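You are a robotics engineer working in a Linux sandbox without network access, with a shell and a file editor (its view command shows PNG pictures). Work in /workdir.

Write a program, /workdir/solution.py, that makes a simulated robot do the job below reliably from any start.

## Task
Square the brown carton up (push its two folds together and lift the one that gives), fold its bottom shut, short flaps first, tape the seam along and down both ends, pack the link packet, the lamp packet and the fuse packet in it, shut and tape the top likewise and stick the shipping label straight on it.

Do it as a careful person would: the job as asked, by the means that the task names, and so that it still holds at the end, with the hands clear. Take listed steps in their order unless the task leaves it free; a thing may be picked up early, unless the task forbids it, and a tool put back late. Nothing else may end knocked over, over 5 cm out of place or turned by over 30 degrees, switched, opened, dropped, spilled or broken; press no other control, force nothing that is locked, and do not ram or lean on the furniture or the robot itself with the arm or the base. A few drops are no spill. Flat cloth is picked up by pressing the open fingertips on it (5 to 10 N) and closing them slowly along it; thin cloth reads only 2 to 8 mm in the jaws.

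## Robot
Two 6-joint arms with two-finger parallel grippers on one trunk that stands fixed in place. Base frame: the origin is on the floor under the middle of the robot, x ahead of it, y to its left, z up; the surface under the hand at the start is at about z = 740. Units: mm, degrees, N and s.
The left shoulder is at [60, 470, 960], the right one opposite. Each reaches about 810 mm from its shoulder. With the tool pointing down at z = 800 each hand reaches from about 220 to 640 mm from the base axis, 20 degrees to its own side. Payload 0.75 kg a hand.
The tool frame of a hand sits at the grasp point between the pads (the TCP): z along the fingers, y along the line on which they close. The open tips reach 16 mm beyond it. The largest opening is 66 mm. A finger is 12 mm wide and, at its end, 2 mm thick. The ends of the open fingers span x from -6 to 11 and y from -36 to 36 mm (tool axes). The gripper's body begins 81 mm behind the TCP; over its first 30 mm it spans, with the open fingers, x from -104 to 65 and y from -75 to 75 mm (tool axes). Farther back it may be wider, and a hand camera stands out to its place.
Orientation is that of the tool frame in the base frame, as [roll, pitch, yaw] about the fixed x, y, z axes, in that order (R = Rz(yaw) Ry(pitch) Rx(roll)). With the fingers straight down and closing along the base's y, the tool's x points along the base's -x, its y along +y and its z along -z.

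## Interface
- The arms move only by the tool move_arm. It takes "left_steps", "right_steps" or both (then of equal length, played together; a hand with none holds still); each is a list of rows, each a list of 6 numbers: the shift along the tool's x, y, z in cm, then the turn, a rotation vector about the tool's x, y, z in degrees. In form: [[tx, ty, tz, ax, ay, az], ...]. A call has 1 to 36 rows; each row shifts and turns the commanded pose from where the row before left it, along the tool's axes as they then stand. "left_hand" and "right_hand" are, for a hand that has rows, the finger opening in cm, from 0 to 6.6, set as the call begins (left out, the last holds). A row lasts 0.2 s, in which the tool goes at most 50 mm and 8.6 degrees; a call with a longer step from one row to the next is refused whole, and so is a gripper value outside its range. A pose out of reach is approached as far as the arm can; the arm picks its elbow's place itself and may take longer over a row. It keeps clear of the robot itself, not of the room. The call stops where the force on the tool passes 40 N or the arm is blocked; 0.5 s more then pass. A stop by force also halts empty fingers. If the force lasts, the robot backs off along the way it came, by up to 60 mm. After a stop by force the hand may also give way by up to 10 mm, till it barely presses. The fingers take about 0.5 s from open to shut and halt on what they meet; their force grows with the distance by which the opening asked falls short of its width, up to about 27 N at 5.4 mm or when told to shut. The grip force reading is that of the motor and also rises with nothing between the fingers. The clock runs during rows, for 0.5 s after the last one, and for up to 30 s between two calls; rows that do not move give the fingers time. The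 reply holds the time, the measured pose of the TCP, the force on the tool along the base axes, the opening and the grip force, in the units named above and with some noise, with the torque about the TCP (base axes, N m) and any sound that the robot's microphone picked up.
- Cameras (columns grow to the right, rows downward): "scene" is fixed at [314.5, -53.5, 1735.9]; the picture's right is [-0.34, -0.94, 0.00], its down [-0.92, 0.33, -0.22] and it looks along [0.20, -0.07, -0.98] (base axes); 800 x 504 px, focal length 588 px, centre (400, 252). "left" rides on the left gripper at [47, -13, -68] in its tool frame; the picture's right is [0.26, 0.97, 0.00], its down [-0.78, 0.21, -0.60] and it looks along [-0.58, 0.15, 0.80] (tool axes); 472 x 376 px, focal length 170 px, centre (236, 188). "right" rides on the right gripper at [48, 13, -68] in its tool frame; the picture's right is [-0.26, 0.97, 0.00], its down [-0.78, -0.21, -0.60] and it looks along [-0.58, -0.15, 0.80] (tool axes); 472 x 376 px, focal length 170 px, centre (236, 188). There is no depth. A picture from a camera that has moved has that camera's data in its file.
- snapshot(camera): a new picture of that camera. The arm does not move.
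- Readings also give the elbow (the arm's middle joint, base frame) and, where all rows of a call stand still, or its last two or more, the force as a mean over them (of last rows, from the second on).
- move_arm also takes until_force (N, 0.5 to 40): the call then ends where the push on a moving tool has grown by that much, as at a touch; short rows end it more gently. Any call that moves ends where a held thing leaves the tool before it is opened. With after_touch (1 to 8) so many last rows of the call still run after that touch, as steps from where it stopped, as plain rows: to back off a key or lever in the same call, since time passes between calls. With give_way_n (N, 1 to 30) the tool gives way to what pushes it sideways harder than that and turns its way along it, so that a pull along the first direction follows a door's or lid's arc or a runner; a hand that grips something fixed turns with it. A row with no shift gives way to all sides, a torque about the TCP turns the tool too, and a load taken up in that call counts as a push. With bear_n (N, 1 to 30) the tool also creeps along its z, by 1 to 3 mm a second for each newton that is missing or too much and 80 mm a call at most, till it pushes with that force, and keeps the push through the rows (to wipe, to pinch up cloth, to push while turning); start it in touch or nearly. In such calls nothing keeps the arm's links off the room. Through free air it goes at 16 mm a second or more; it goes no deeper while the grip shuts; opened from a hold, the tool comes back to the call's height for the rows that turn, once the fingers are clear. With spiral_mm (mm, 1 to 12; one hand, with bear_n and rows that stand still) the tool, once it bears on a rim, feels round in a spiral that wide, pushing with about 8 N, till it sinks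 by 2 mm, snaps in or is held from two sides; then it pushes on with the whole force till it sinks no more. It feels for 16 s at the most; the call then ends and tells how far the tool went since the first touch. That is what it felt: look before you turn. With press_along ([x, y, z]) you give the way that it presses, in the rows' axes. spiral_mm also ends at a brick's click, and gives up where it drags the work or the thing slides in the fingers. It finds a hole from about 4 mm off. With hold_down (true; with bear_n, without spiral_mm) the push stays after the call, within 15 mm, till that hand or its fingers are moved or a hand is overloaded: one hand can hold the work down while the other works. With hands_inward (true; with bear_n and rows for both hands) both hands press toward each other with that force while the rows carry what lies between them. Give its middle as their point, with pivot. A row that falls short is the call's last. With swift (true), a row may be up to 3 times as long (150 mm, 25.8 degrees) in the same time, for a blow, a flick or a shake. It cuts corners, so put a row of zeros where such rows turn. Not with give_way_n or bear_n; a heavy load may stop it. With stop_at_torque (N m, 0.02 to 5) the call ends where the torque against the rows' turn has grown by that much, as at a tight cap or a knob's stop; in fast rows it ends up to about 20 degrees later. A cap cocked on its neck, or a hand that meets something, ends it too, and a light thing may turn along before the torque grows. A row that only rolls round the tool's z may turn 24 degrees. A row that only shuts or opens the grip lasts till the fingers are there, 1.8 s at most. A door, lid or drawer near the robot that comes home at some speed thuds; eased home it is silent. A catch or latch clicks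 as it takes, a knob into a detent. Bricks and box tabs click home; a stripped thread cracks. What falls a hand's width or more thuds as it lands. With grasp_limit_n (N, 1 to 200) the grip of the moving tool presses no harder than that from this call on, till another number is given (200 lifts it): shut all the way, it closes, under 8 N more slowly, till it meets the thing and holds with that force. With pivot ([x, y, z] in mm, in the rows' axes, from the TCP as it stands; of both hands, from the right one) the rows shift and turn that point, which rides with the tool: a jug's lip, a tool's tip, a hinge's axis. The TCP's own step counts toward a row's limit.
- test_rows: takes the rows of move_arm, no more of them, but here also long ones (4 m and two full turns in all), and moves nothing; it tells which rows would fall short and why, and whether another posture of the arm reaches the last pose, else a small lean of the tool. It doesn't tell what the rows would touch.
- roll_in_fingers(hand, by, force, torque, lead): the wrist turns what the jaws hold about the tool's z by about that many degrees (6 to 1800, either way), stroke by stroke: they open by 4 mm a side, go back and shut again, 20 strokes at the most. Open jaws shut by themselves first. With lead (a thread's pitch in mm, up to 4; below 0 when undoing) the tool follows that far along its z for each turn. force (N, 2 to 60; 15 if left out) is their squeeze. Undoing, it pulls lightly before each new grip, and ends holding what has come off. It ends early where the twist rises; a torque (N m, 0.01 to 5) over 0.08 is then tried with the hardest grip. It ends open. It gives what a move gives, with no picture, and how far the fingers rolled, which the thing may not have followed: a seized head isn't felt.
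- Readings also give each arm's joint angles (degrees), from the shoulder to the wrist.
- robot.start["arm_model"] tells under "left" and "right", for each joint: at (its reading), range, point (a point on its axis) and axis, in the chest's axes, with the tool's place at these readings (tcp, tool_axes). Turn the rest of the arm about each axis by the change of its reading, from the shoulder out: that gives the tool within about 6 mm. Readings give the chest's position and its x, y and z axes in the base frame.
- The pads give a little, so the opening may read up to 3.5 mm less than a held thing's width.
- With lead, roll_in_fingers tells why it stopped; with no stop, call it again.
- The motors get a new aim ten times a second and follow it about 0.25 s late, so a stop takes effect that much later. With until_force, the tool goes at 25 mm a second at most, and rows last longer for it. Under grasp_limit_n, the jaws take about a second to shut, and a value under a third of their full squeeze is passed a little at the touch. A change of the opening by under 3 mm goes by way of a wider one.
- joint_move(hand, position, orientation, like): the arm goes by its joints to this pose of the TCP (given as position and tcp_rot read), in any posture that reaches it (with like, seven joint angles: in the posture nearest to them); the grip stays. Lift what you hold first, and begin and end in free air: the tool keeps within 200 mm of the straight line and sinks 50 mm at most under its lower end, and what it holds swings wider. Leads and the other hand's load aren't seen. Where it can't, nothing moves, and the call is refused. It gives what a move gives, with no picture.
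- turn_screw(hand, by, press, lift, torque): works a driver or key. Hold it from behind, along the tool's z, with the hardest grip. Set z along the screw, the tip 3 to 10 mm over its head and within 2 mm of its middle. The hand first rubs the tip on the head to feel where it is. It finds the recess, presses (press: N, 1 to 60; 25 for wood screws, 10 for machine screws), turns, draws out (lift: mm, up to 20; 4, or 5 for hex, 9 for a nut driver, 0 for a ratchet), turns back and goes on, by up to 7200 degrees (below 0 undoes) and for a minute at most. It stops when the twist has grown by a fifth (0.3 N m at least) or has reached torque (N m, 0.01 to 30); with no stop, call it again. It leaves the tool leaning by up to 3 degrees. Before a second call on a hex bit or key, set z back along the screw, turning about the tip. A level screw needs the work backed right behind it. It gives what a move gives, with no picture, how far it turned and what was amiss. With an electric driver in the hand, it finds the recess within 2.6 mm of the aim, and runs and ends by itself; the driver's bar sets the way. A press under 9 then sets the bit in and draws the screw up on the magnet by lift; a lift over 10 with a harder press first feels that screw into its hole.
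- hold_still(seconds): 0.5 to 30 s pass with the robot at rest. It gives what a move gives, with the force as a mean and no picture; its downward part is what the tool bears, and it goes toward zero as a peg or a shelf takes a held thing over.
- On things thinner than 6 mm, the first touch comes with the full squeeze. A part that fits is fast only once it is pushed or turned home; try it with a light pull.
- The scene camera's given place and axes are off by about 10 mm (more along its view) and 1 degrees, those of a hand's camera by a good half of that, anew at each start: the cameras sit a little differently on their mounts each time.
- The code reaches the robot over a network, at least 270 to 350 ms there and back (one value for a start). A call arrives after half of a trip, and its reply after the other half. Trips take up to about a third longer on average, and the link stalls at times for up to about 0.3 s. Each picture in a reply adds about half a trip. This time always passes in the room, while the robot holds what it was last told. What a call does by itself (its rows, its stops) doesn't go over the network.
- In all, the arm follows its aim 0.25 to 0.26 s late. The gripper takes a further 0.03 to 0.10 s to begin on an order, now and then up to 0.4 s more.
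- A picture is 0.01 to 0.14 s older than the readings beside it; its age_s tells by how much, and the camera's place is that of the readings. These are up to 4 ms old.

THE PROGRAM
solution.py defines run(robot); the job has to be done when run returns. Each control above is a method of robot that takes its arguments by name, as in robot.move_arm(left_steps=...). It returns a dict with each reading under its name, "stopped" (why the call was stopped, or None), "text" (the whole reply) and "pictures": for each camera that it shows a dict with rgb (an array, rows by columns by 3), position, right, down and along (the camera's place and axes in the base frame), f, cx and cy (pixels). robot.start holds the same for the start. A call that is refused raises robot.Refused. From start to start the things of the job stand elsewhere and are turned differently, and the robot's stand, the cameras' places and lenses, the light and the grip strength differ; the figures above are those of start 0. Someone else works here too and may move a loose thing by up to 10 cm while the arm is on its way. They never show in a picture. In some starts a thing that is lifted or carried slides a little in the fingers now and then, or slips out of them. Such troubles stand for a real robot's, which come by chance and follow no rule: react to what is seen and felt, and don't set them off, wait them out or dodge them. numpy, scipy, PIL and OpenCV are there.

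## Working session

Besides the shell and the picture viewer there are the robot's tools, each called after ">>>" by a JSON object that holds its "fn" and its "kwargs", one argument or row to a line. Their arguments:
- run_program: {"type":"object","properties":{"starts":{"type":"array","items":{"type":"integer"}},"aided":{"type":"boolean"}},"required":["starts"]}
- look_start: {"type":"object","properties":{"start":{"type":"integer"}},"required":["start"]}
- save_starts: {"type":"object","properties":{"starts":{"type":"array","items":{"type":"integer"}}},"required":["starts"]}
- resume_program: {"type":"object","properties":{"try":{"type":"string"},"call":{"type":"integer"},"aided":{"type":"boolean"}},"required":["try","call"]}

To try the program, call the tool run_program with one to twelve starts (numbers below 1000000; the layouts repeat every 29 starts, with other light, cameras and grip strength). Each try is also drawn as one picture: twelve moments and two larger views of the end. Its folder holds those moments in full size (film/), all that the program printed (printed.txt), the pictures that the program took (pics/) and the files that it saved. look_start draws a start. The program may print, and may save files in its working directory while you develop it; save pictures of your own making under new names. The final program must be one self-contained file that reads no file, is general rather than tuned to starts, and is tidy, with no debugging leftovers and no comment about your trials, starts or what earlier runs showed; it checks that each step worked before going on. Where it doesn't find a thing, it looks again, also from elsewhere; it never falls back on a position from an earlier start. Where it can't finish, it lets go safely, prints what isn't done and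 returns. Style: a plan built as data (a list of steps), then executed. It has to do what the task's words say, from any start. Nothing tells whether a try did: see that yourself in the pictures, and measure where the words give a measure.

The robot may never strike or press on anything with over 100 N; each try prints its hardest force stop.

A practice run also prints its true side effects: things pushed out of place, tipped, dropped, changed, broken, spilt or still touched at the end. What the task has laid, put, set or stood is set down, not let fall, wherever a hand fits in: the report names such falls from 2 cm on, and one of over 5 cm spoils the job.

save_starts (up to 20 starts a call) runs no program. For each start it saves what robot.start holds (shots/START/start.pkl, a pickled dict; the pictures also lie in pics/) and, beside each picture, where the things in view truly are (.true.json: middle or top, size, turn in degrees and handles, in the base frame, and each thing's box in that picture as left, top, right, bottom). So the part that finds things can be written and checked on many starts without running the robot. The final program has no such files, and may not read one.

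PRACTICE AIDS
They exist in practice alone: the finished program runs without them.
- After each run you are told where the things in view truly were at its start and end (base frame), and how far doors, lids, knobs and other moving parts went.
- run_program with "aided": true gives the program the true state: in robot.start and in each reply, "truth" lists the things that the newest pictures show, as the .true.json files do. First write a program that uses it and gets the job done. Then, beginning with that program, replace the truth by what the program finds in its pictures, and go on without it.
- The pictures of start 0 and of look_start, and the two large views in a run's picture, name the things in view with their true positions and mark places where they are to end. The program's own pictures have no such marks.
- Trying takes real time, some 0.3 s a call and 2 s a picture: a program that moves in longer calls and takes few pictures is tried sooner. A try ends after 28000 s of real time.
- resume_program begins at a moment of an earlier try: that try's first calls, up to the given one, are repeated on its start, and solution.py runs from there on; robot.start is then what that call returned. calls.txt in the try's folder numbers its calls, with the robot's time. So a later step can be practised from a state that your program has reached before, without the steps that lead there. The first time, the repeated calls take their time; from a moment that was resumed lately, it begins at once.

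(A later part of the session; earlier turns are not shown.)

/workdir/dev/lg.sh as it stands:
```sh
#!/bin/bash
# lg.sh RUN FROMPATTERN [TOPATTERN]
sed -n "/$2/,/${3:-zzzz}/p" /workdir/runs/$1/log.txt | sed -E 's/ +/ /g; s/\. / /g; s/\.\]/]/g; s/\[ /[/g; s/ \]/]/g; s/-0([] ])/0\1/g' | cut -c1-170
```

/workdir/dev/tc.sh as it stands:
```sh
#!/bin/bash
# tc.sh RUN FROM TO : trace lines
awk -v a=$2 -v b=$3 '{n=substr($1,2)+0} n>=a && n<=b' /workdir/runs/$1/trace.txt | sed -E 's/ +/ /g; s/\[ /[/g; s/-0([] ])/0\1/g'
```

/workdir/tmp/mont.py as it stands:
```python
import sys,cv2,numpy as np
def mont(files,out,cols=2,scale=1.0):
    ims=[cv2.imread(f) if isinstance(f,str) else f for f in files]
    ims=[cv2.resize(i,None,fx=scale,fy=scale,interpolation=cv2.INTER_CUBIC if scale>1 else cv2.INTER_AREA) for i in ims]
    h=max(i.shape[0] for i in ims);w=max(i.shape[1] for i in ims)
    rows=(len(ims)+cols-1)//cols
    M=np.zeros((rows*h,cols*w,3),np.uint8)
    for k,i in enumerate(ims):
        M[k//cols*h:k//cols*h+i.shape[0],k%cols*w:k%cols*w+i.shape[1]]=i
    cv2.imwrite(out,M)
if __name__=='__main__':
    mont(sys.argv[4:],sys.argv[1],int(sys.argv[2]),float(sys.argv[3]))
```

View /workdir/tmp/m.png

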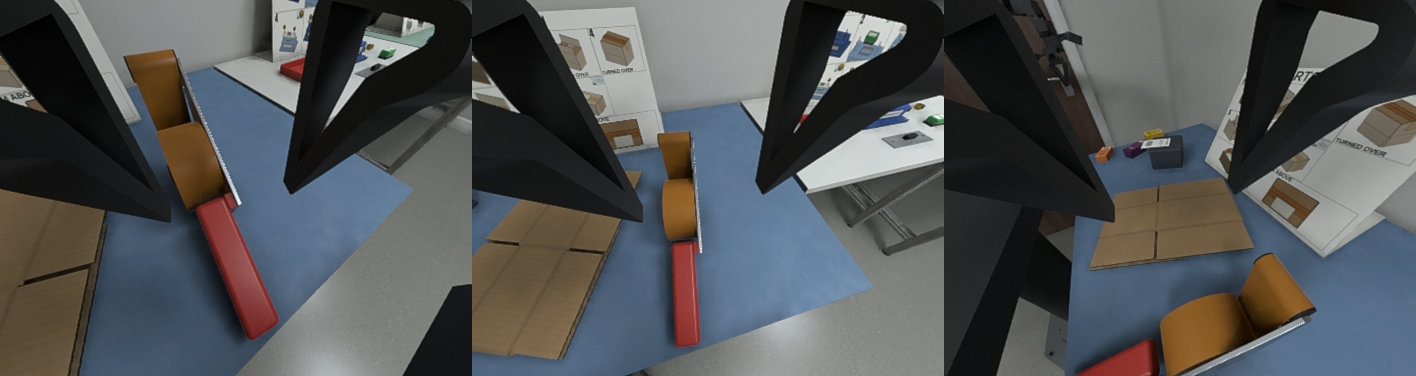

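```bash
cd /workdir && sed -n 76,136p src/d_things.py; bash dev/lg.sh 062_start23 "DO fold_shorts" "DO put_gun" | grep -v "^DO\|_gun:\|  at" | cut -c1-165 | head -20; bash dev/tc.sh 062_start23 158 174;  bash dev/tc.sh 062_start28 296 305; bash dev/lg.sh 062_start28 "STEP 4" "STEP 5" | grep loc | cut -c1-50
```

```text
def resting(name, place):
    """A packet's pose. Its place may go on with how high it rests and its turns about its width and length."""
    x, y, yaw, lift, pitch, roll = np.r_[place, 0, 0, 0][:6]
    T = pose(R=spin(X * pitch) @ spin(Y * roll)) @ pose(-Z * PACKETS[name][2] / 2)
    return on_table(x, y, yaw, max(lift, 0) - at(T, PACKET_SOLIDS[name].points)[:, 2].min()) @ T


def parts_of(name, place):
    if name in PACKETS:
        return [(PACKET_SOLIDS[name], resting(name, place))]
    return placed(GUN, on_table(*place)) if name == "gun" else placed([LABEL, FEEDER], on_table(*place, FEEDER_TOP))


def find_flat(views):
    return search(views, "card", 10, FLAT_SHAPE, np.arange(-175, 5, 5), ((200, 800), (-600, 300)))[0]


def find_packet(views, name):
    """How well a packet is seen, and where: flat on the table or, failing that, tumbled or on top of something."""
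    def guesses(*turns):
        width, length, height = np.ptp(skin(build((0, 0, 0, 0, *turns))), axis=0)
        shape = [oblong((-width / 2, width / 2), (-length / 2, length / 2))]
        return search(views, name, height, shape, np.arange(-90, 90, 7.5), ((180, 760), (-420, 420)), "table card")[:2]

    def aligned(places, spread):
        places = [align(views, build, place, 2 * np.array(spread), name, "table card") for place in places]
        return best_fit(views, build, places, spread, name, None)

    build = functools.partial(parts_of, name)
    share, place = best_fit(views, build, guesses(0, 0), (10, 10, 6), name, None)
    if share < 0.8:
        share, place = aligned([place + turn * Z for turn in (0, 45, 90, 135)], (8, 8, 6))
    if share < 0.7:
        tumbled = [np.r_[guess + turn * Z, 0, turns] for turns in ((0, 0), (0, 90), (90, 0))
                   for guess in guesses(*turns)[:1] for turn in (0, 60, 120)]
        odd = aligned(tumbled, (8, 8, 6, 8, 5, 5))
        if odd[0] > max(share + 0.15, 0.55):
            return odd
    return share, fit(views, build, place, (3, 3, 2), name, reaches=(3,))[1]


def find_gun(views):
    shape = [cv2.convexHull(np.float32(solid.points[:, :2]))[:, 0] for solid in GUN[:2]]
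    guesses = search(views, "red tape", 48, shape, np.arange(-180, 180, 6), ((200, 800), (-780, -250)), "table card")
    share, place = best_fit(views, lambda p: parts_of("gun", p)[:2], guesses[:2], (10, 10, 4), "red tape", None)
    return 1.5 * share, place


def find_label(views):
    guesses = search(views, "white", FEEDER_TOP, [oblong((-50, 50), (-30, 30))], np.arange(-60, 61, 5),
                     ((380, 760), (-100, 260)), "dark")
    share, place = best_fit(views, lambda p: parts_of("label", p)[:1], guesses, (10, 10, 4), "white", "dark")
    return 1.5 * share, fit(views, lambda p: parts_of("label", p)[:1], place, (10, 10, 4), "white", None)[1]


FINDERS = {"gun": find_gun, "label": find_label,
           **{name: functools.partial(find_packet, name=name) for name in PACKETS}}


[159] loc catch_shorts:97 [372 -179 -91 -90 91] 0.81 err [-5.4 0.3 0.2 0 0.2] fl [0 62 0 59] [2 -1]
 [174] stopped in row 4 (left hand): the force on the tool passed its limit at 40 N (the readings are from after the stop); the commanded pose is now the measured on
 at ['fold_near:150', 'reach:368', 'swing:346', 'follow:328'] 174
Trying to shut and tape its bottom: a move was stopped: stopped in row 4 (left hand): the force on the tool passed its limit at 40 N (the readings are from after the
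[190] loc stand:220 [361 -157 -102 -90 87] 0.92 err [-4 0.5 -0.3 0.1 -0.2] fl [15 89 52 80] [15 89]
[194] loc carry:199 [360 -157 -101 -90 87] 0.68 err [-4.5 -0.1 0 0.1 0.1] fl [15 89 52 88] [15 89]
[205] loc carry:211 [369 -178 -88 -90 88] 0.66 err [-4.1 -0.1 -0.1 0.1 0.2] fl [15 88 51 85] [15 89]
[216] loc fold_near:151 [369 -177 -88 -90 87] 0.88 err [-3.4 0.7 0 0.1 -0.5] fl [15 90 90 90] [13 90]
[230] loc fold_near:163 [370 -176 -86 -90 87] 0.92 err [-4.2 0.1 -0.1 -0.1 0.2] fl [90 90 90 90] [90 90]
[233] find gun[530 -536 1]E[-5 2 2] [0.57]
[247] roll (-128, -55, 9, 0, 0, 0) off miss [3 -3 -5] roller [-119 -4 -58] lean 8 side -1 nom [-125 -3 -60] w21.8 F[3 3 -3] c[374 -176 -86]
[250] roll (-114, -55, 5, 0, 9.5, 32) off [0 0 0] miss [6 1 -4] roller [-115 5 -62] lean 14 side 0 nom [-76 1 -62] w26.0 F[4 14 -3] c[374 -176 -86]
 [252] heard: rip, rip, rip
[252] roll (-86, 14, 15, 90, 13, 28) off [6 -1 0] miss [2 4 1] roller [-76 10 11] lean 21 side 1 nom [-51 4 7] w22.9 F[2 2 4] c[374 -176 -86]
[257] loc hold_aside:177 [369 -175 -86 -90 87] 0.92 err [-4 0.6 0 0.1 0.3] fl [90 90 90 90] [90 90]
 [264] heard: rip, rip, rip, rip, rip, rip
[265] roll (126, -11, 85, 180, 0, 0) off miss [5 2 -6] roller [139 5 -43] lean 77 side 0 nom [131 2 -17] w23.1 F[-4 3 -2] c[371 -176 -86]
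 [267] heard: rip
[267] roll (111, -29, 85, 180, 9.5, -25) off [0 0 0] miss [-2 -2 -5] roller [115 2 -36] lean 78 side -1 nom [107 -2 -9] w23.1 F[6 -11 -7] c[371 -176 -86]
 [269] heard: rip, rip
[160] catch_shorts:99 l [303 -60 937] e[0 -1 -1] F[-4 6 0] w28 r [396 -247 942] e[0 -1 -1] F[-6 -2 0] w0 
[161] catch_shorts:102 l [302 -104 938] e[-1 0 0] F[-4 6 0] w28 
[162] catch_shorts:103 l [302 -118 910] e[1 1 1] F[-5 9 1] w28 r [395 -230 904] e[-1 0 0] F[-2 -1 4] w0 
[163] catch_shorts:106 l [302 -119 910] e[0 0 0] F[3 -4 4] w3 
[164] catch_shorts:108 l [304 -119 911] e[0 0 1] F[-7 7 1] w3 
[165] catch_shorts:110 r [395 -230 1002] e[-1 0 -2] F[2 1 -3] w0 
[166] fold_far:120 r [457 -192 970] e[1 -1 0] F[0 0 3] w0 
[167] fold_far:126 l [305 -119 910] e[1 -1 0] F[1 -8 6] w3 r [423 -192 962] e[-1 -2 -3] F[15 1 1] w0 
[168] fold_far:126 l [306 -119 910] e[2 0 0] F[-8 5 1] w3 r [395 -188 943] e[-3 2 -1] F[9 1 5] w0 
[169] fold_far:126 l [307 -117 910] e[3 2 0] F[-1 3 2] w3 r [386 -188 912] e[-4 2 -1] F[4 2 4] w0 
[170] fold_far:131 r [386 -188 912] e[-4 2 -2] F[-3 0 15] w0 
[171] fold_far:136 l [307 -117 910] e[4 1 0] F[7 -8 0] w3 
[172] fold_far:137 l [299 -117 911] e[4 1 -3] F[8 -11 -1] w22 
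[173] fold_far:138 l [299 -64 913] e[-3 -4 -15] F[11 -20 -11] w23 
[296] follow:328 l [396 -28 880] e[-1 0 -1] F[-7 4 3] w66 r [403 -306 881] e[1 0 0] F[-4 1 3] w66 
[300] carry:202 l [397 -48 815] e[-2 -1 3] F[-7 5 4] w66 r [399 -285 812] e[-2 1 0] F[-4 0 3] w66 
[301] settle:453 l [398 -49 814] e[-1 -2 2] F[-7 5 5] w66 r [402 -285 811] e[1 1 0] F[-5 0 3] w66 
[302] settle:453 l [398 -49 814] e[-1 -2 2] F[3 -2 4] w66 
[303] carry:204 l [407 -57 814] e[8 5 2] F[-8 8 7] w66 r [402 -270 810] e[1 0 -1] F[0 -3 2] w66 
[304] carry:206 l [409 -58 814] e[10 4 2] F[-9 14 6] w66 r [403 -270 811] e[2 0 -1] F[-3 -7 2] w66 
[278] loc stand:220 [393 -173 -91 -90 89] 0.77 err
[285] loc carry:199 [392 -173 -91 -90 89] 0.77 err
[295] loc carry:211 [398 -167 -89 0 89] 0.74 err [
[299] loc carry:199 [399 -166 -89 0 88] 0.71 err [
[311] loc carry:211 [402 -166 -91 90 89] 0.72 err 
[317] loc carry:199 [402 -166 -92 90 88] 0.68 err 
[327] loc carry:211 [360 -7 -92 90 88] 0.65 err [5
```

```bash
cd /workdir && ls && wc -l src/*.py && cat solution.py && cat lib.py | head -80 && ls dev
```

```text
ck
dev
pics
runs
shots
solution.py
src
start0
tmp
   151 src/a_geometry.py
   475 src/b_arms.py
   222 src/c_vision.py
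   136 src/d_things.py
    70 src/e_calibrate.py
   144 src/f_bench.py
   230 src/g_carton.py
   266 src/h_packets.py
   168 src/i_flaps.py
   251 src/j_tape.py
   117 src/k_label.py
    70 src/z_job.py
  2300 total
import sys; sys.path.insert(0,'/workdir/dev')
from lib import *
def odd_packets(b):
    steps(b,0,2)
    def put(name,hold,there):
        b.park(); b.find(*PACKETS); T=resting(name,b.places[name])
        T=[t for t in (T,T@half_turns(name)[3]) if b.can_take('left',t@hold,b.things(name))][0]
        b.pick_packet(name,'left',T,hold); b.set_packet(name,'left',np.array(there,float))
    for case in ([('lamp',moving_holds('lamp')[0],(400,60,90,45,0,80))],
                 [('link',tips_at((0,20,15),tilted(45,-90)),(400,40,0,1,90,0))],
                 [('link',moving_holds('link')[0],(380,40,20,1,0,0)),('fuse',moving_holds('fuse')[0],(418,50,100,40,0,0))],
                 [('fuse',packing_holds('fuse')[0],(420,40,30,150,40,0))],
                 [('link',packing_holds('link')[0],(400,-60,0,170,25,0))]):
        try:
            for c in case: put(*c)
        except (Trouble,IndexError) as e: print('setup',repr(e)); b.recover()
        steps(b,1,2,tries=2)
def gun_drops(b):
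    steps(b,0,2)
    for k in range(4):
        try:
            b.take_gun()
            if k%2: b.move(right=tips_at((480,-440,TABLE+300),tilted(22,0)))
            b.grip(right=40); b.wait(1); b.let_go('right',66); b.park(); b.views(*HANDS)
            for s in LOOKOUTS['right']: b.reach(right=pose(s[:3],tilted(*s[3:]))); b.look('right')
        except Trouble as e: print('gun',e); b.recover(); break
def faults(b):
    once=set()
    def first(name,before):
        f=getattr(Taping,name)
        def g(b,*a):
            if name not in once and b.upper_end==(-1 if name=='tape_seam' else 1):
                once.add(name); before(b); raise Trouble('made-up fault')
            return f(b,*a)
        setattr(Taping,name,g)
    first('tape_seam',lambda b:b.move(push={'left':0*Z},rest=1))
    first('tape_last_end',lambda b:b.press_on(DOWN_THE_LAST_END[0]))
    steps(b,0,9)
def run(robot):
    b=begin(robot)
    if START==30: odd_packets(b)
    elif START==38: gun_drops(b)
    elif START==39: faults(b)
    else: steps(b)
__pycache__
base.py
dry.py
dry_more.py
ed.py
exp.py
flaps028.py
geo.py
lg.sh
lib.py
savelayout.py
src_old
sum.sh
tape031.py
tape034.py
tape039.py
tapes.py
tc.sh
w1.sh
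walls.pycat: lib.py: No such file or directory
```

```bash
cd /workdir && cat src/a_geometry.py src/b_arms.py
```

```text
import collections
import contextlib
import functools
import itertools
import re

import cv2
import numpy as np
from scipy.optimize import least_squares
from scipy.spatial import ConvexHull
from scipy.spatial.transform import Rotation

HANDS = ("left", "right")
TABLE = 740.0
X, Y, Z = np.eye(3)


# ---------------------------------------------------------------- geometry

def unit(v):
    v = np.asarray(v, float)
    return v / np.maximum(np.linalg.norm(v, axis=-1, keepdims=True), 1e-12)


def spin(degrees):
    """Rotation matrix of a rotation vector given in degrees."""
    return cv2.Rodrigues(np.radians(np.asarray(degrees, float)))[0]


def spin_of(R):
    return Rotation.from_matrix(R[:3, :3]).as_rotvec(degrees=True)


def pose(p=(0, 0, 0), R=np.eye(3)):
    T = np.eye(4)
    T[:3, :3], T[:3, 3] = R, p
    return T


def inv(T):
    return pose(-T[:3, :3].T @ T[:3, 3], T[:3, :3].T)


def at(T, points):
    return np.asarray(points, float) @ T[:3, :3].T + T[:3, 3]


def about(point, degrees):
    """The turn by a rotation vector about an axis through a point."""
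    R = spin(degrees)
    return pose(np.asarray(point, float) - R @ point, R)


def on_table(x, y, yaw, z=0.0):
    return pose((x, y, TABLE + z), spin(Z * yaw))


def shifted(T, by):
    return pose(by) @ T


def heading(v):
    return float(np.degrees(np.arctan2(v[1], v[0])))


def wrap(angle, period=360.0):
    return (angle + period / 2) % period - period / 2


def aim(z, x=None, y=None):
    """Axes with the given z, and with x or y as near to the hint as may be."""
    z = unit(z)
    if x is None:
        x = np.cross(y, z)
    x = unit(x - z * np.dot(x, z))
    return np.column_stack([x, np.cross(z, x), z])


def blend(A, B, s):
    turn = spin_of(A[:3, :3].T @ B[:3, :3])
    return pose(A[:3, 3] + s * (B[:3, 3] - A[:3, 3]), A[:3, :3] @ spin(s * turn))


def gap(A, B):
    """Distance and angle between two poses."""
    return np.linalg.norm(A[:3, 3] - B[:3, 3]), np.linalg.norm(spin_of(A[:3, :3].T @ B[:3, :3]))


class Solid:
    """A convex body: its corners, face planes and edges."""

    def __init__(self, points):
        hull = ConvexHull(np.asarray(points, float))
        self.points = hull.points[hull.vertices]
        self.planes, face = np.unique(hull.equations.round(5) + 0.0, axis=0, return_inverse=True)
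        face = face.ravel()
        edges, sides = [], []
        for i, (corners, neighbours) in enumerate(zip(hull.simplices, hull.neighbors)):
            for k, j in enumerate(neighbours):
                if i < j and face[i] != face[j]:
                    edges.append(hull.points[np.delete(corners, k)])
                    sides.append((face[i], face[j]))
        self.edges, self.sides = np.array(edges), np.array(sides)
        self.skin = np.vstack([np.linspace(a, b, int(np.linalg.norm(b - a) / 16) + 2) for a, b in edges])

    def depth(self, points):
        """About how far points lie outside the body; below zero inside."""
        return (points @ self.planes[:, :3].T + self.planes[:, 3]).max(-1)

    def hit(self, eye, rays):
        """How far along each ray the body is met; infinite where it is missed."""
        slope = rays @ self.planes[:, :3].T
        slope[abs(slope) < 1e-9] = 1e-9
        t = -(self.planes[:, :3] @ eye + self.planes[:, 3]) / slope
        enter = np.where(slope < 0, t, 0).max(-1)
        leave = np.where(slope > 0, t, np.inf).min(-1)
        return np.where(enter < leave, enter, np.inf)

    def outline(self, eye):
        facing = self.planes[:, :3] @ eye + self.planes[:, 3] > 0
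        return self.edges[facing[self.sides[:, 0]] != facing[self.sides[:, 1]]]


def block(xs, ys, zs):
    return Solid(list(itertools.product(xs, ys, zs)))


def disc(x, y, radius, zs, n=24):
    turns = np.arange(n) * 2 * np.pi / n
    return Solid([(x + radius * np.cos(a), y + radius * np.sin(a), z) for a in turns for z in zs])


def placed(solids, T):
    return [(solid, T) for solid in solids]


def skin(parts):
    return np.vstack([at(T, solid.skin) for solid, T in parts])


def clearance(parts, others):
    """About how far the edges of some (solid, pose) parts keep from the others."""
    points = skin(parts)
    return min((solid.depth(at(inv(T), points)).min() for solid, T in others), default=np.inf)


def cast(parts, eye, rays):
    """Distance to the nearest of the parts along each ray; infinite where none is met."""
    return np.min([solid.hit(at(inv(T), eye), rays @ T[:3, :3]) for solid, T in parts], 0)


# ---------------------------------------------------------------- arms

class Trouble(Exception):
    """A step did not work."""


JOINTS = [0, 1, 3, 4, 5, 6]
FRICTION = np.array([0.08, 0.65, 0.35, 0.2, 0.2, 0.15])       # degrees that a moving joint trails
LINK_LOADS = ((1, 0.8, (12, 0, 207)), (2, 0.79, (0, 0, 106)), (3, 0.42, (0, 0, 51)),
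              (4, 0.42, (0, 0, 47)), (5, 0.6, (-8, 0, -110)))
SAG = np.array([0, 0.11, 0.13, 0.7, 0.2, 3.0])                 # degrees for each N m of own weight
GIVE = np.array([0.78, 0.13, 0.15, 0.7, 0.4, 3.0])             # degrees for each N m from outside
DOWN = aim(-Z, x=-X)
PARK = {"left": pose((330, 380, 1020), DOWN), "right": pose((330, -560, 1020), DOWN)}
UPRIGHT = np.array([0, 0, 0, 0, 60, 0])
STRIDE = np.array([4.5, 4.5, 6, 13, 11, 16])                   # degrees in a row through free air
OTHER = {"left": "right", "right": "left"}
HEEL, TOE = np.array([10.0, 0.0, 15.0]), np.array([0.0, 0.0, 15.0])   # the tips' two corners
TIP = np.array([5.0, 0.0, 16.0])                               # middle of the fingertips, tool axes
HAND_SOLIDS = [block((-22, 30), (-75, 75), (-112, -81)), block((-30, 30), (-30, 30), (-225, -110)),
               block((-130, -62), (-32, 32), (-165, -105)), block((36, 62), (-26, 26), (-95, -64))]
LINK_SOLIDS = {1: block((-30, 85), (-45, 45), (60, 330)), 2: block((-30, 30), (-45, 45), (-30, 200)),
               3: block((-35, 35), (-40, 40), (0, 120))}
BEAM = block((-200, 160), (-600, 600), (400, 860))             # the robot's own body
# The table, the beam, and the back of the table, where the leaflet leans.
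FURNITURE = [block((0, 1200), (-1200, 1200), (400, TABLE)), BEAM,
             Solid([(x, y, z) for x, z in ((665, TABLE), (1200, TABLE), (790, 1080), (1200, 1080)) for y in (-560, 20)])]


@functools.cache
def fingers(opening):
    corners = [(0, -1, 15), (10, -1, 15), (0, 1, 15), (10, 1, 15), (-22, 4, -55), (26, 4, -55),
               (-22, 24, -55), (26, 28, -55), (-20, 4, -81), (20, 4, -81), (-20, 22, -81), (20, 22, -81)]
    return [Solid([(x, side * (opening / 2 + y), z) for x, y, z in corners]) for side in (1, -1)]


def open_hand(tool, opening=66):
    return placed(fingers(opening) + HAND_SOLIDS, tool)


def finger_end(opening, side):
    """The wedge that a finger's end shows to the cameras."""
    corners = [(0.35, -0.9, 13.7), (9.9, -0.9, 13.7), (0.35, 0.6, 13.7), (9.9, 0.6, 13.7),
               (-11.4, 2.25, -20), (16.6, 2.25, -20), (-11.4, 10, -20), (16.6, 15.5, -20)]
    return Solid([(x, side * (opening / 2 + y), z) for x, y, z in corners])


def tilted(tilt, toward, yaw=None):
    """Tool axes: fingers down, turned by yaw, then leant so that they point toward a heading.

    Without a yaw, the camera ends up under the hand.
    """
    return spin(spin(Z * toward) @ -Y * tilt) @ spin(Z * (toward if yaw is None else yaw)) @ DOWN


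def tips_at(point, R, spot=TIP):
    """The tool pose that puts the fingertips, or another spot of the tool, at a place."""
    return pose(np.asarray(point, float) - R @ spot, R)


def raised(tool, height):
    """The same pose with the fingertips at a height over the table."""
    return shifted(tool, Z * (TABLE + height - at(tool, TIP)[2]))


def by_hand(moments):
    """Turn a list of {hand: value} into {hand: list of values}."""
    return {name: [moment[name] for moment in moments] for name in moments[0]}


def past_straight(rows):
    """Rows of both arms' joints, changed so that a wrist passes its straight pose in one row of its own."""
    rows[1:-1, :, 4] = np.copysign(np.maximum(abs(rows[1:-1, :, 4]), 11.5), rows[1:-1, :, 4])
    passed = [rows[0]]
    for before, after in zip(rows, rows[1:]):
        crossing = (before * after < 0) & (np.arange(6) == 4)
        passed += [np.where(crossing, after, before)] * bool(crossing.any()) + [after]
    return np.array(passed)


class Arm:
    """One arm: its kinematics, what its readings are off by, and what it was last told."""

    def __init__(self, name, start):
        model = start["arm_model"][name]
        points = np.array(model["point"])
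        upper = points[3] - points[1]
        self.name = name
        self.sign = np.sign(model["axis"][0][2])
        self.shoulder = points[1] + np.round(start["chest position"])
        self.upper = np.linalg.norm(upper)
        self.fore = np.linalg.norm(points[5] - points[3])
        self.hand = np.linalg.norm(model["tcp"] - points[5])
        ahead = spin(Z * self.sign * model["at"][0]) @ X
        self.crook = np.degrees(np.arctan2(upper @ ahead, upper[2])) - model["at"][1]
        self.limits = np.array(model["range"])[JOINTS]
        self.axes = np.array([Z * self.sign, Y, Y, Z * self.sign, Y, Z * self.sign])
        self.links = np.array([self.shoulder, 0 * Z, spin(Y * self.crook) @ Z * self.upper,
                               Z * (self.fore - 100), Z * 100, Z * self.hand])
        self.base, self.offset = np.eye(4), np.zeros(6)
        self.habits = np.column_stack([FRICTION, -np.ones(6), np.zeros(6)])
        self.doubt = np.tile(np.diag([0.15, 0.3, 0.2]) ** 2, (6, 1, 1))
        self.spot, self.held, self.way_out = TIP, [], []
        self.read(start)
        self.slacken()
        picture = start["pictures"][name]
        self.given_mount = inv(self.told) @ camera_pose(picture)
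        self.mount = self.given_mount

    def read(self, reply):
        turn = Rotation.from_euler("xyz", reply[self.name + "_tcp_rot"], degrees=True)
        tool = pose(reply[self.name + "_position"], turn.as_matrix())
        coarse = np.array(reply[self.name + "_joint angles"])[JOINTS]
        self.q = self.refine(tool, coarse)
        self.opening = reply[self.name + "_gripper_width"]
        self.force = np.array(reply[self.name + "_ft_force"])

    def frames(self, q):
        T, frames = np.eye(4), []
        for link, axis, angle in zip(self.links, self.axes, q):
            T = T @ pose(link, spin(axis * angle))
            frames.append(T)
        return frames

    def jacobian(self, q):
        """Tool shift in mm and turn in degrees for one degree of each joint."""
        frames = self.frames(q)
        axes = np.array([F[:3, :3] @ a for F, a in zip(frames, self.axes)])
        levers = np.array([frames[-1][:3, 3] - F[:3, 3] for F in frames])
        return np.vstack([np.radians(np.cross(axes, levers)).T, axes.T])

    def refine(self, tool, q):
        """Joint readings near q that give this tool reading."""
        for _ in range(3):
            now, J = self.frames(q)[-1], self.jacobian(q)
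            miss = np.r_[tool[:3, 3] - now[:3, 3], spin_of(tool[:3, :3] @ now[:3, :3].T)]
            q = q + np.linalg.solve(J.T @ J + 0.3 * np.eye(6), J.T @ miss)
        return q

    def place(self, q):
        """Where the tool truly is at these joint readings."""
        return self.base @ self.frames(q + self.offset)[-1]

    @property
    def now(self):
        return self.place(self.q)

    @property
    def aimed(self):
        return self.place(self.goal)

    def postures(self, tool):
        """All joint readings, elbow up, that truly put the tool there."""
        T = inv(self.base) @ tool
        wrist = T[:3, 3] - self.hand * T[:3, 2] - self.shoulder
        bend = (wrist @ wrist - self.upper ** 2 - self.fore ** 2) / (2 * self.upper * self.fore)
        if abs(bend) > 1:
            return []
        bend = np.arccos(bend)
        lift = np.arctan2(np.hypot(*wrist[:2]), wrist[2]) - np.arctan2(
            self.fore * np.sin(bend), self.upper + self.fore * np.cos(bend))
        lift, bend, swing = np.degrees(lift), np.degrees(bend), heading(wrist)
        R = (spin(Z * swing) @ spin(Y * (lift + bend))).T @ T[:3, :3]
        found = []
        for way in (1, -1):
            roll, pitch = heading(way * R[:, 2]), way * np.degrees(np.arccos(np.clip(R[2, 2], -1, 1)))
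            twist = heading(((spin(Z * roll) @ spin(Y * pitch)).T @ R)[:, 0])
            q = np.array([swing * self.sign, lift - self.crook, bend + self.crook,
                          roll * self.sign, pitch, twist * self.sign]) - self.offset
            if (q > self.limits[:, 0] + 2).all() and (q < self.limits[:, 1] - 2).all() and q[2] > 20:
                found.append(q)
        return found

    def solve(self, tool, near):
        found = self.postures(tool)
        if not found:
            raise Trouble(f"the {self.name} hand cannot reach {tool[:3, 3].round()}")
        return min(found, key=lambda q: abs(q - near).sum())

    def onward(self, q, tool, most=60):
        """The next joint readings on a way."""
        then = self.solve(tool, q)
        if abs(then - q).max() > most:
            raise Trouble(f"the {self.name} wrist would have to flip")
        return then

    def effort(self, q):
        """How unhandy a posture is: far from the present one, twisted, or near a joint's limit."""
        return abs(q - self.goal).sum() + 3 * abs(q[3]) + 40 * max(0, abs(q).max() - 145)

    def entry(self, way):
        """The handiest posture at the first pose from which the others can be reached in turn, or None."""
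        if not all(self.postures(tool) for tool in way):
            return None
        for first in sorted(self.postures(way[0]), key=self.effort):
            with contextlib.suppress(Trouble):
                q = first
                for start, end in zip(way, way[1:]):
                    rows = int(np.max(np.divide(gap(start, end), (30, 6)))) + 1
                    for row in range(rows):
                        q = self.onward(q, blend(start, end, (row + 1) / rows), 35)
                return first
        return None

    def parts(self, q):
        """The solids of the fingers, the hand, the links and what is held."""
        frames = [self.base @ F for F in self.frames(q + self.offset)]
        return (placed(fingers(round(self.opening)) + HAND_SOLIDS, frames[-1])
                + [(solid, frames[link]) for link, solid in LINK_SOLIDS.items()]
                + [(solid, frames[-1] @ T) for solid, T in self.held])

    def sag(self, q):
        frames, torque = self.frames(q), np.zeros(6)
        for link, mass, centre in LINK_LOADS:
            point = at(frames[link], centre)
            for j, F in enumerate(frames[:link + 1]):
                lever, axis = point - F[:3, 3], F[:3, :3] @ self.axes[j]
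                torque[j] += 0.00981 * mass * (lever[0] * axis[1] - lever[1] * axis[0])
        return SAG * torque

    def traits(self):
        """What keeps each joint from its command: friction, weight and a bias. habits are their gains."""
        return np.column_stack([self.lean, self.sag(self.goal), np.ones(6)])

    def learn(self):
        """Refit the habits to where a move through free air has ended."""
        traits = self.traits()
        spread = np.einsum("jik,jk->ji", self.doubt, traits)
        gain = spread / ((spread * traits).sum(1, keepdims=True) + 0.35 ** 2)
        self.habits = self.habits + gain * np.clip(self.goal - self.q, -1.2, 1.2)[:, None]
        self.doubt = self.doubt - gain[:, :, None] * spread[:, None, :]

    def give(self, q, force, spot):
        """How much further the joints must be sent for a spot of the tool to bear a force."""
        J, lever = self.jacobian(q), self.frames(q)[-1][:3, :3] @ spot
        return GIVE * (np.degrees(J[:3].T @ force) + J[3:].T @ np.cross(lever, force)) / 1000

    def order(self, q):
        """The pose to command, clear of the beam, so that the soft joints arrive at q and push as they should."""
        bent = self.give(q, self.push, self.spot)
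        step = q + bent - self.goal - self.bent
        self.anchored &= abs(q - self.goal).max() < 0.01
        self.lean = np.clip(np.where(abs(step) < 1e-3, 0.7, 1.0) * self.lean + step / 0.25, -1, 1) * (not self.anchored)
        self.goal, self.bent = q, bent
        told = self.frames(q + (self.habits * self.traits()).sum(1) + bent + self.trim)[-1]
        return shifted(told, (X + Z) * max(0, 4 - clearance(placed(HAND_SOLIDS, told), [(BEAM, np.eye(4))])))

    def anchor(self):
        """Aim at where the hand now rests, so that it pushes just as it is told till it is sent elsewhere."""
        if self.postures(self.now):
            self.goal, self.trim, self.anchored = self.q.copy(), np.zeros(6), True

    def slacken(self):
        """At the start and after a stop, the command is only about where the arm stands."""
        self.goal, self.told = self.q.copy(), self.frames(self.q)[-1]
        self.lean, self.trim, self.bent = np.zeros((3, 6))
        self.push, self.known, self.anchored = np.zeros(3), False, False


class Body:
    """Both arms, moved by true tool poses."""

    def __init__(self, robot):
        self.robot = robot
        self.arms = {name: Arm(name, robot.start) for name in HANDS}
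        self.left, self.right = self.arms["left"], self.arms["right"]

    def take(self, reply):
        for arm in self.arms.values():
            arm.read(reply)
        return reply["stopped"] or next((line for line in reply["text"].splitlines() if "out of reach" in line), None)

    def wait(self, seconds=0.5):
        self.take(self.robot.hold_still(seconds=seconds))

    def hop(self, name, q):
        """Go a short way by the robot's own joint move: it passes a straight wrist, and the command is then known."""
        arm = self.arms[name]
        told = arm.order(q)
        turn = Rotation.from_matrix(told[:3, :3]).as_euler("xyz", degrees=True)
        with contextlib.suppress(self.robot.Refused):
            stopped = self.take(self.robot.joint_move(hand=name, position=told[:3, 3].tolist(),
                                                      orientation=turn.tolist(), like=np.insert(q, 2, 0).tolist()))
            arm.told, arm.known = told, True
            if stopped:
                self.give_up(HANDS, stopped)

    def give_up(self, names, stopped):
        for name in names:
            self.arms[name].slacken()
        raise Trouble(f"a move was stopped: {stopped}")

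    def obstacles(self):
        """What the arms have to keep clear of, as (solid, pose) parts."""
        return placed(FURNITURE, np.eye(4))

    def routes(self, goals):
        """Ways by the joints to the goals, as rows: the straight one first, then higher and wider ones."""
        ends = {name: (self.arms[name].goal, q) for name, q in goals.items()}
        rise = np.array([0, -9, 0, 0, 0, 0])
        steps = sorted(itertools.product(range(4), repeat=2), key=sum)
        for wide, (first, last) in itertools.product((False, True), steps):
            stops = []
            for name, (start, end) in ends.items():
                rest = self.arms[name].solve(PARK[name], UPRIGHT)[:3]
                stops.append([start, start + first * rise, *[np.r_[rest, q[3:]] for q in (start, end) if wide],
                              end + last * rise, end])
            stops = np.swapaxes(stops, 0, 1)
            rows = [np.linspace(a, b, int(np.ceil(np.linalg.norm((b - a) / STRIDE, axis=1).max())) + 1)[1:]
                    for a, b in zip(stops, stops[1:])]
            yield dict(zip(goals, np.swapaxes(past_straight(np.vstack([stops[:1], *rows])), 0, 1)))

    def room(self, route, obstacles):
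        """By how much a route keeps farther from everything than it has to."""
        kept = []
        for row in zip(*route.values()):
            parts = {name: arm.parts(dict(zip(route, row)).get(name, arm.goal)) for name, arm in self.arms.items()}
            kept.append([clearance(parts[name], obstacles + parts[OTHER[name]]) for name in route])
        kept = np.array(kept)
        away = 3 * np.arange(len(kept))[:, None] - 4
        return (kept - np.minimum(np.minimum(kept[0] + away, kept[-1] + away[::-1]), 22)).min()

    def follow(self, route, **options):
        """Play a route's rows, with a hop wherever a wrist is about straight."""
        straight = {name: rows[:-1, 4] * rows[1:, 4] < 60 for name, rows in route.items()}
        cuts = np.flatnonzero(np.any(list(straight.values()), 0)) + 1
        for start, end in zip([0, *cuts], [*cuts, None]):
            self.play({name: [(q, np.zeros(3)) for q in rows[start:end]] for name, rows in route.items()}, **options)
            for name in route:
                if end and straight[name][end - 1]:
                    self.hop(name, route[name][end])

    def swing(self, goals, **options):
        """Go through free air by the joints, round what is in the way."""
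        obstacles, best = self.obstacles(), (-np.inf, None)
        for route in self.routes(goals):
            best = max(best, (self.room(route, obstacles), route), key=lambda tried: tried[0])
            if best[0] >= 0:
                break
        if best[0] < -14:
            raise Trouble(f"there is no free way for the {' and '.join(goals)} hand")
        for arm in map(self.arms.get, goals):
            arm.trim, arm.push = np.zeros(6), np.zeros(3)
            if not arm.known:
                self.hop(arm.name, arm.goal)
        self.follow({name: np.array([*rows[:-1], 0.3 * rows[-2:][0] + 0.7 * rows[-1], rows[-1]])
                     for name, rows in best[1].items()}, **options)
        for arm in map(self.arms.get, goals):
            if abs(arm.q - arm.goal).max() > 20:
                arm.slacken()
                raise Trouble(f"the {arm.name} arm has taken another posture")
            if not arm.held:
                arm.learn()

    def park(self, *names):
        goals = {name: self.arms[name].solve(PARK[name], UPRIGHT) for name in names or HANDS}
        goals = {name: q for name, q in goals.items() if abs(q - self.arms[name].goal).max() > 1}
        if goals:
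            self.swing(goals)

    def reach(self, left=None, right=None, **options):
        """Swing to the first of a hand's poses, in a posture in which it can go on through the others."""
        goals = {name: self.arms[name].entry(np.reshape(way, (-1, 4, 4)))
                 for name, way in zip(HANDS, (left, right)) if way is not None}
        for name, q in goals.items():
            if q is None:
                raise Trouble(f"the {name} hand cannot reach all that it has to")
        self.swing(goals, **options)

    def move(self, left=None, right=None, push=None, speed=140.0, turn=28.0, rest=0, **options):
        """Move along straight lines through tool poses; both hands keep in step.

        push gives, for a hand, the force that it is to bear with: one, or one for each pose.
        """
        ways = {}
        for name, way in zip(HANDS, (left, right)):
            arm = self.arms[name]
            if way is not None or name in (push or {}):
                poses = np.reshape(arm.aimed if way is None else way, (-1, 4, 4))
                forces = np.reshape((push or {}).get(name, arm.push), (-1, 3))
                ways[name] = [(arm.aimed, arm.push)] + [(poses[:k + 1][-1], forces[:k + 1][-1])
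                                                        for k in range(max(len(poses), len(forces)))]
        legs = max(map(len, ways.values()))
        ways = {name: way + way[-1:] * (legs - len(way)) for name, way in ways.items()}
        track = {name: [(self.arms[name].goal, None)] for name in ways}
        for i in range(1, legs):
            spans = [(*gap(way[i - 1][0], way[i][0]), np.linalg.norm(way[i][1] - way[i - 1][1]))
                     for way in ways.values()]
            rows = max(1, int(np.ceil(np.max(np.divide(spans, (speed, turn, 15))) / 0.2 - 1e-6)))
            for name, way in ways.items():
                (start, first), (end, last) = way[i - 1:i + 1]
                for share in np.arange(1, rows + 1) / rows:
                    q = self.arms[name].onward(track[name][-1][0], blend(start, end, share))
                    track[name].append((q, first + share * (last - first)))
        self.play({name: goals[1:] + goals[-1:] * rest for name, goals in track.items()}, **options)

    def play(self, track, carrying=False, **options):
        """Send joint goals with their pushes, one for each row.

        The move goes on after a row that falls just a little short and, unless it is carrying, after losing hold.
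        Any other stop also resets the command of a hand that stands still.
        """
        done, count = 0, len(next(iter(track.values())))
        for _ in range(count + 3):
            part, rows, told = range(done, min(count, done + 36)), {}, {}
            for name, goals in track.items():
                arm, steps = self.arms[name], []
                for i in part:
                    q, arm.push = goals[i]
                    told[name, i] = arm.order(q)
                    step, arm.told = inv(arm.told) @ told[name, i], told[name, i]
                    steps.append(np.r_[step[:3, 3] / 10, spin_of(step)])
                rows[name + "_steps"] = np.array(steps)
            longest = max((np.linalg.norm(r.reshape(-1, 2, 3), axis=2) / (4.95, 8.5)).max() for r in rows.values())
            extra = {"swift": True} if longest > 1 else {}
            stopped = self.take(self.robot.move_arm(**{k: r.tolist() for k, r in rows.items()}, **options, **extra))
            done = part.stop
            if stopped:
                row, short = re.search(r"row (\d+)", stopped), re.search(r"short by ([\d.]+) mm and ([\d.]+)", stopped)
                if not short:
                    track = {name: track.get(name, [(arm.goal, arm.push)] * count) for name, arm in self.arms.items()}
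                if not (float(short[1]) + 3 * float(short[2]) < 14 if short else "left the tool" in stopped and not carrying):
                    break
                done = min(part.start + int(row[1]), done) if row else done
                for arm in map(self.arms.get, track):
                    arm.told, arm.known = told[arm.name, done - 1] if short else arm.frames(arm.q)[-1], False
                done -= not short
            if done == count:
                return
        self.give_up(track, stopped)

    def stay(self, names, rows=1, **options):
        self.play({name: [(self.arms[name].goal, self.arms[name].push)] * rows for name in names}, **options)

    def grip(self, rows=3, limit=None, **openings):
        """Set finger openings, in mm."""
        options = {name + "_hand": width / 10 for name, width in openings.items()}
        if limit:
            options["grasp_limit_n"] = limit
        self.stay(openings, rows, **options)

    def settle(self, *names, within=2.2, tries=2):
        """Trim the commands of hands in free air till they stand where they were sent."""
        for _ in range(tries):
            late = [self.arms[n] for n in names
                    if np.max(np.divide(gap(self.arms[n].now, self.arms[n].aimed), (1, 0.5))) > within]
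            if not late:
                return
            for arm in late:
                miss = arm.goal - arm.q
                arm.trim = arm.trim + 0.8 * miss
                arm.lean = np.where(abs(miss) > 0.1, np.sign(miss), arm.lean) / 0.7
            self.stay([arm.name for arm in late])

    def make_up(self, name, most=8):
        """Trim the command of a hand that bears down by what its force reading lacks."""
        arm = self.arms[name]
        arm.trim = arm.trim + arm.give(arm.goal, Z * np.clip((arm.push + arm.force)[2], -most, most), arm.spot)
        self.stay([name])

    def withdraw(self, *names):
        """Stop pushing, leave by the way out if there is one, then draw back and up as far as the hands can go."""
        self.move(push={name: np.zeros(3) for name in names})
        for name in names:
            arm = self.arms[name]
            way_out, arm.way_out = arm.way_out, []
            if len(way_out) and all(map(arm.postures, way_out)):
                self.move(**{name: way_out}, speed=50)
            back = arm.aimed @ pose(-30 * Z)
            for way in ([back, shifted(back, 60 * Z)], [back], [shifted(arm.aimed, 25 * Z)]):
                with contextlib.suppress(Trouble):
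                    self.move(**{name: way}, speed=80)
                    break
```

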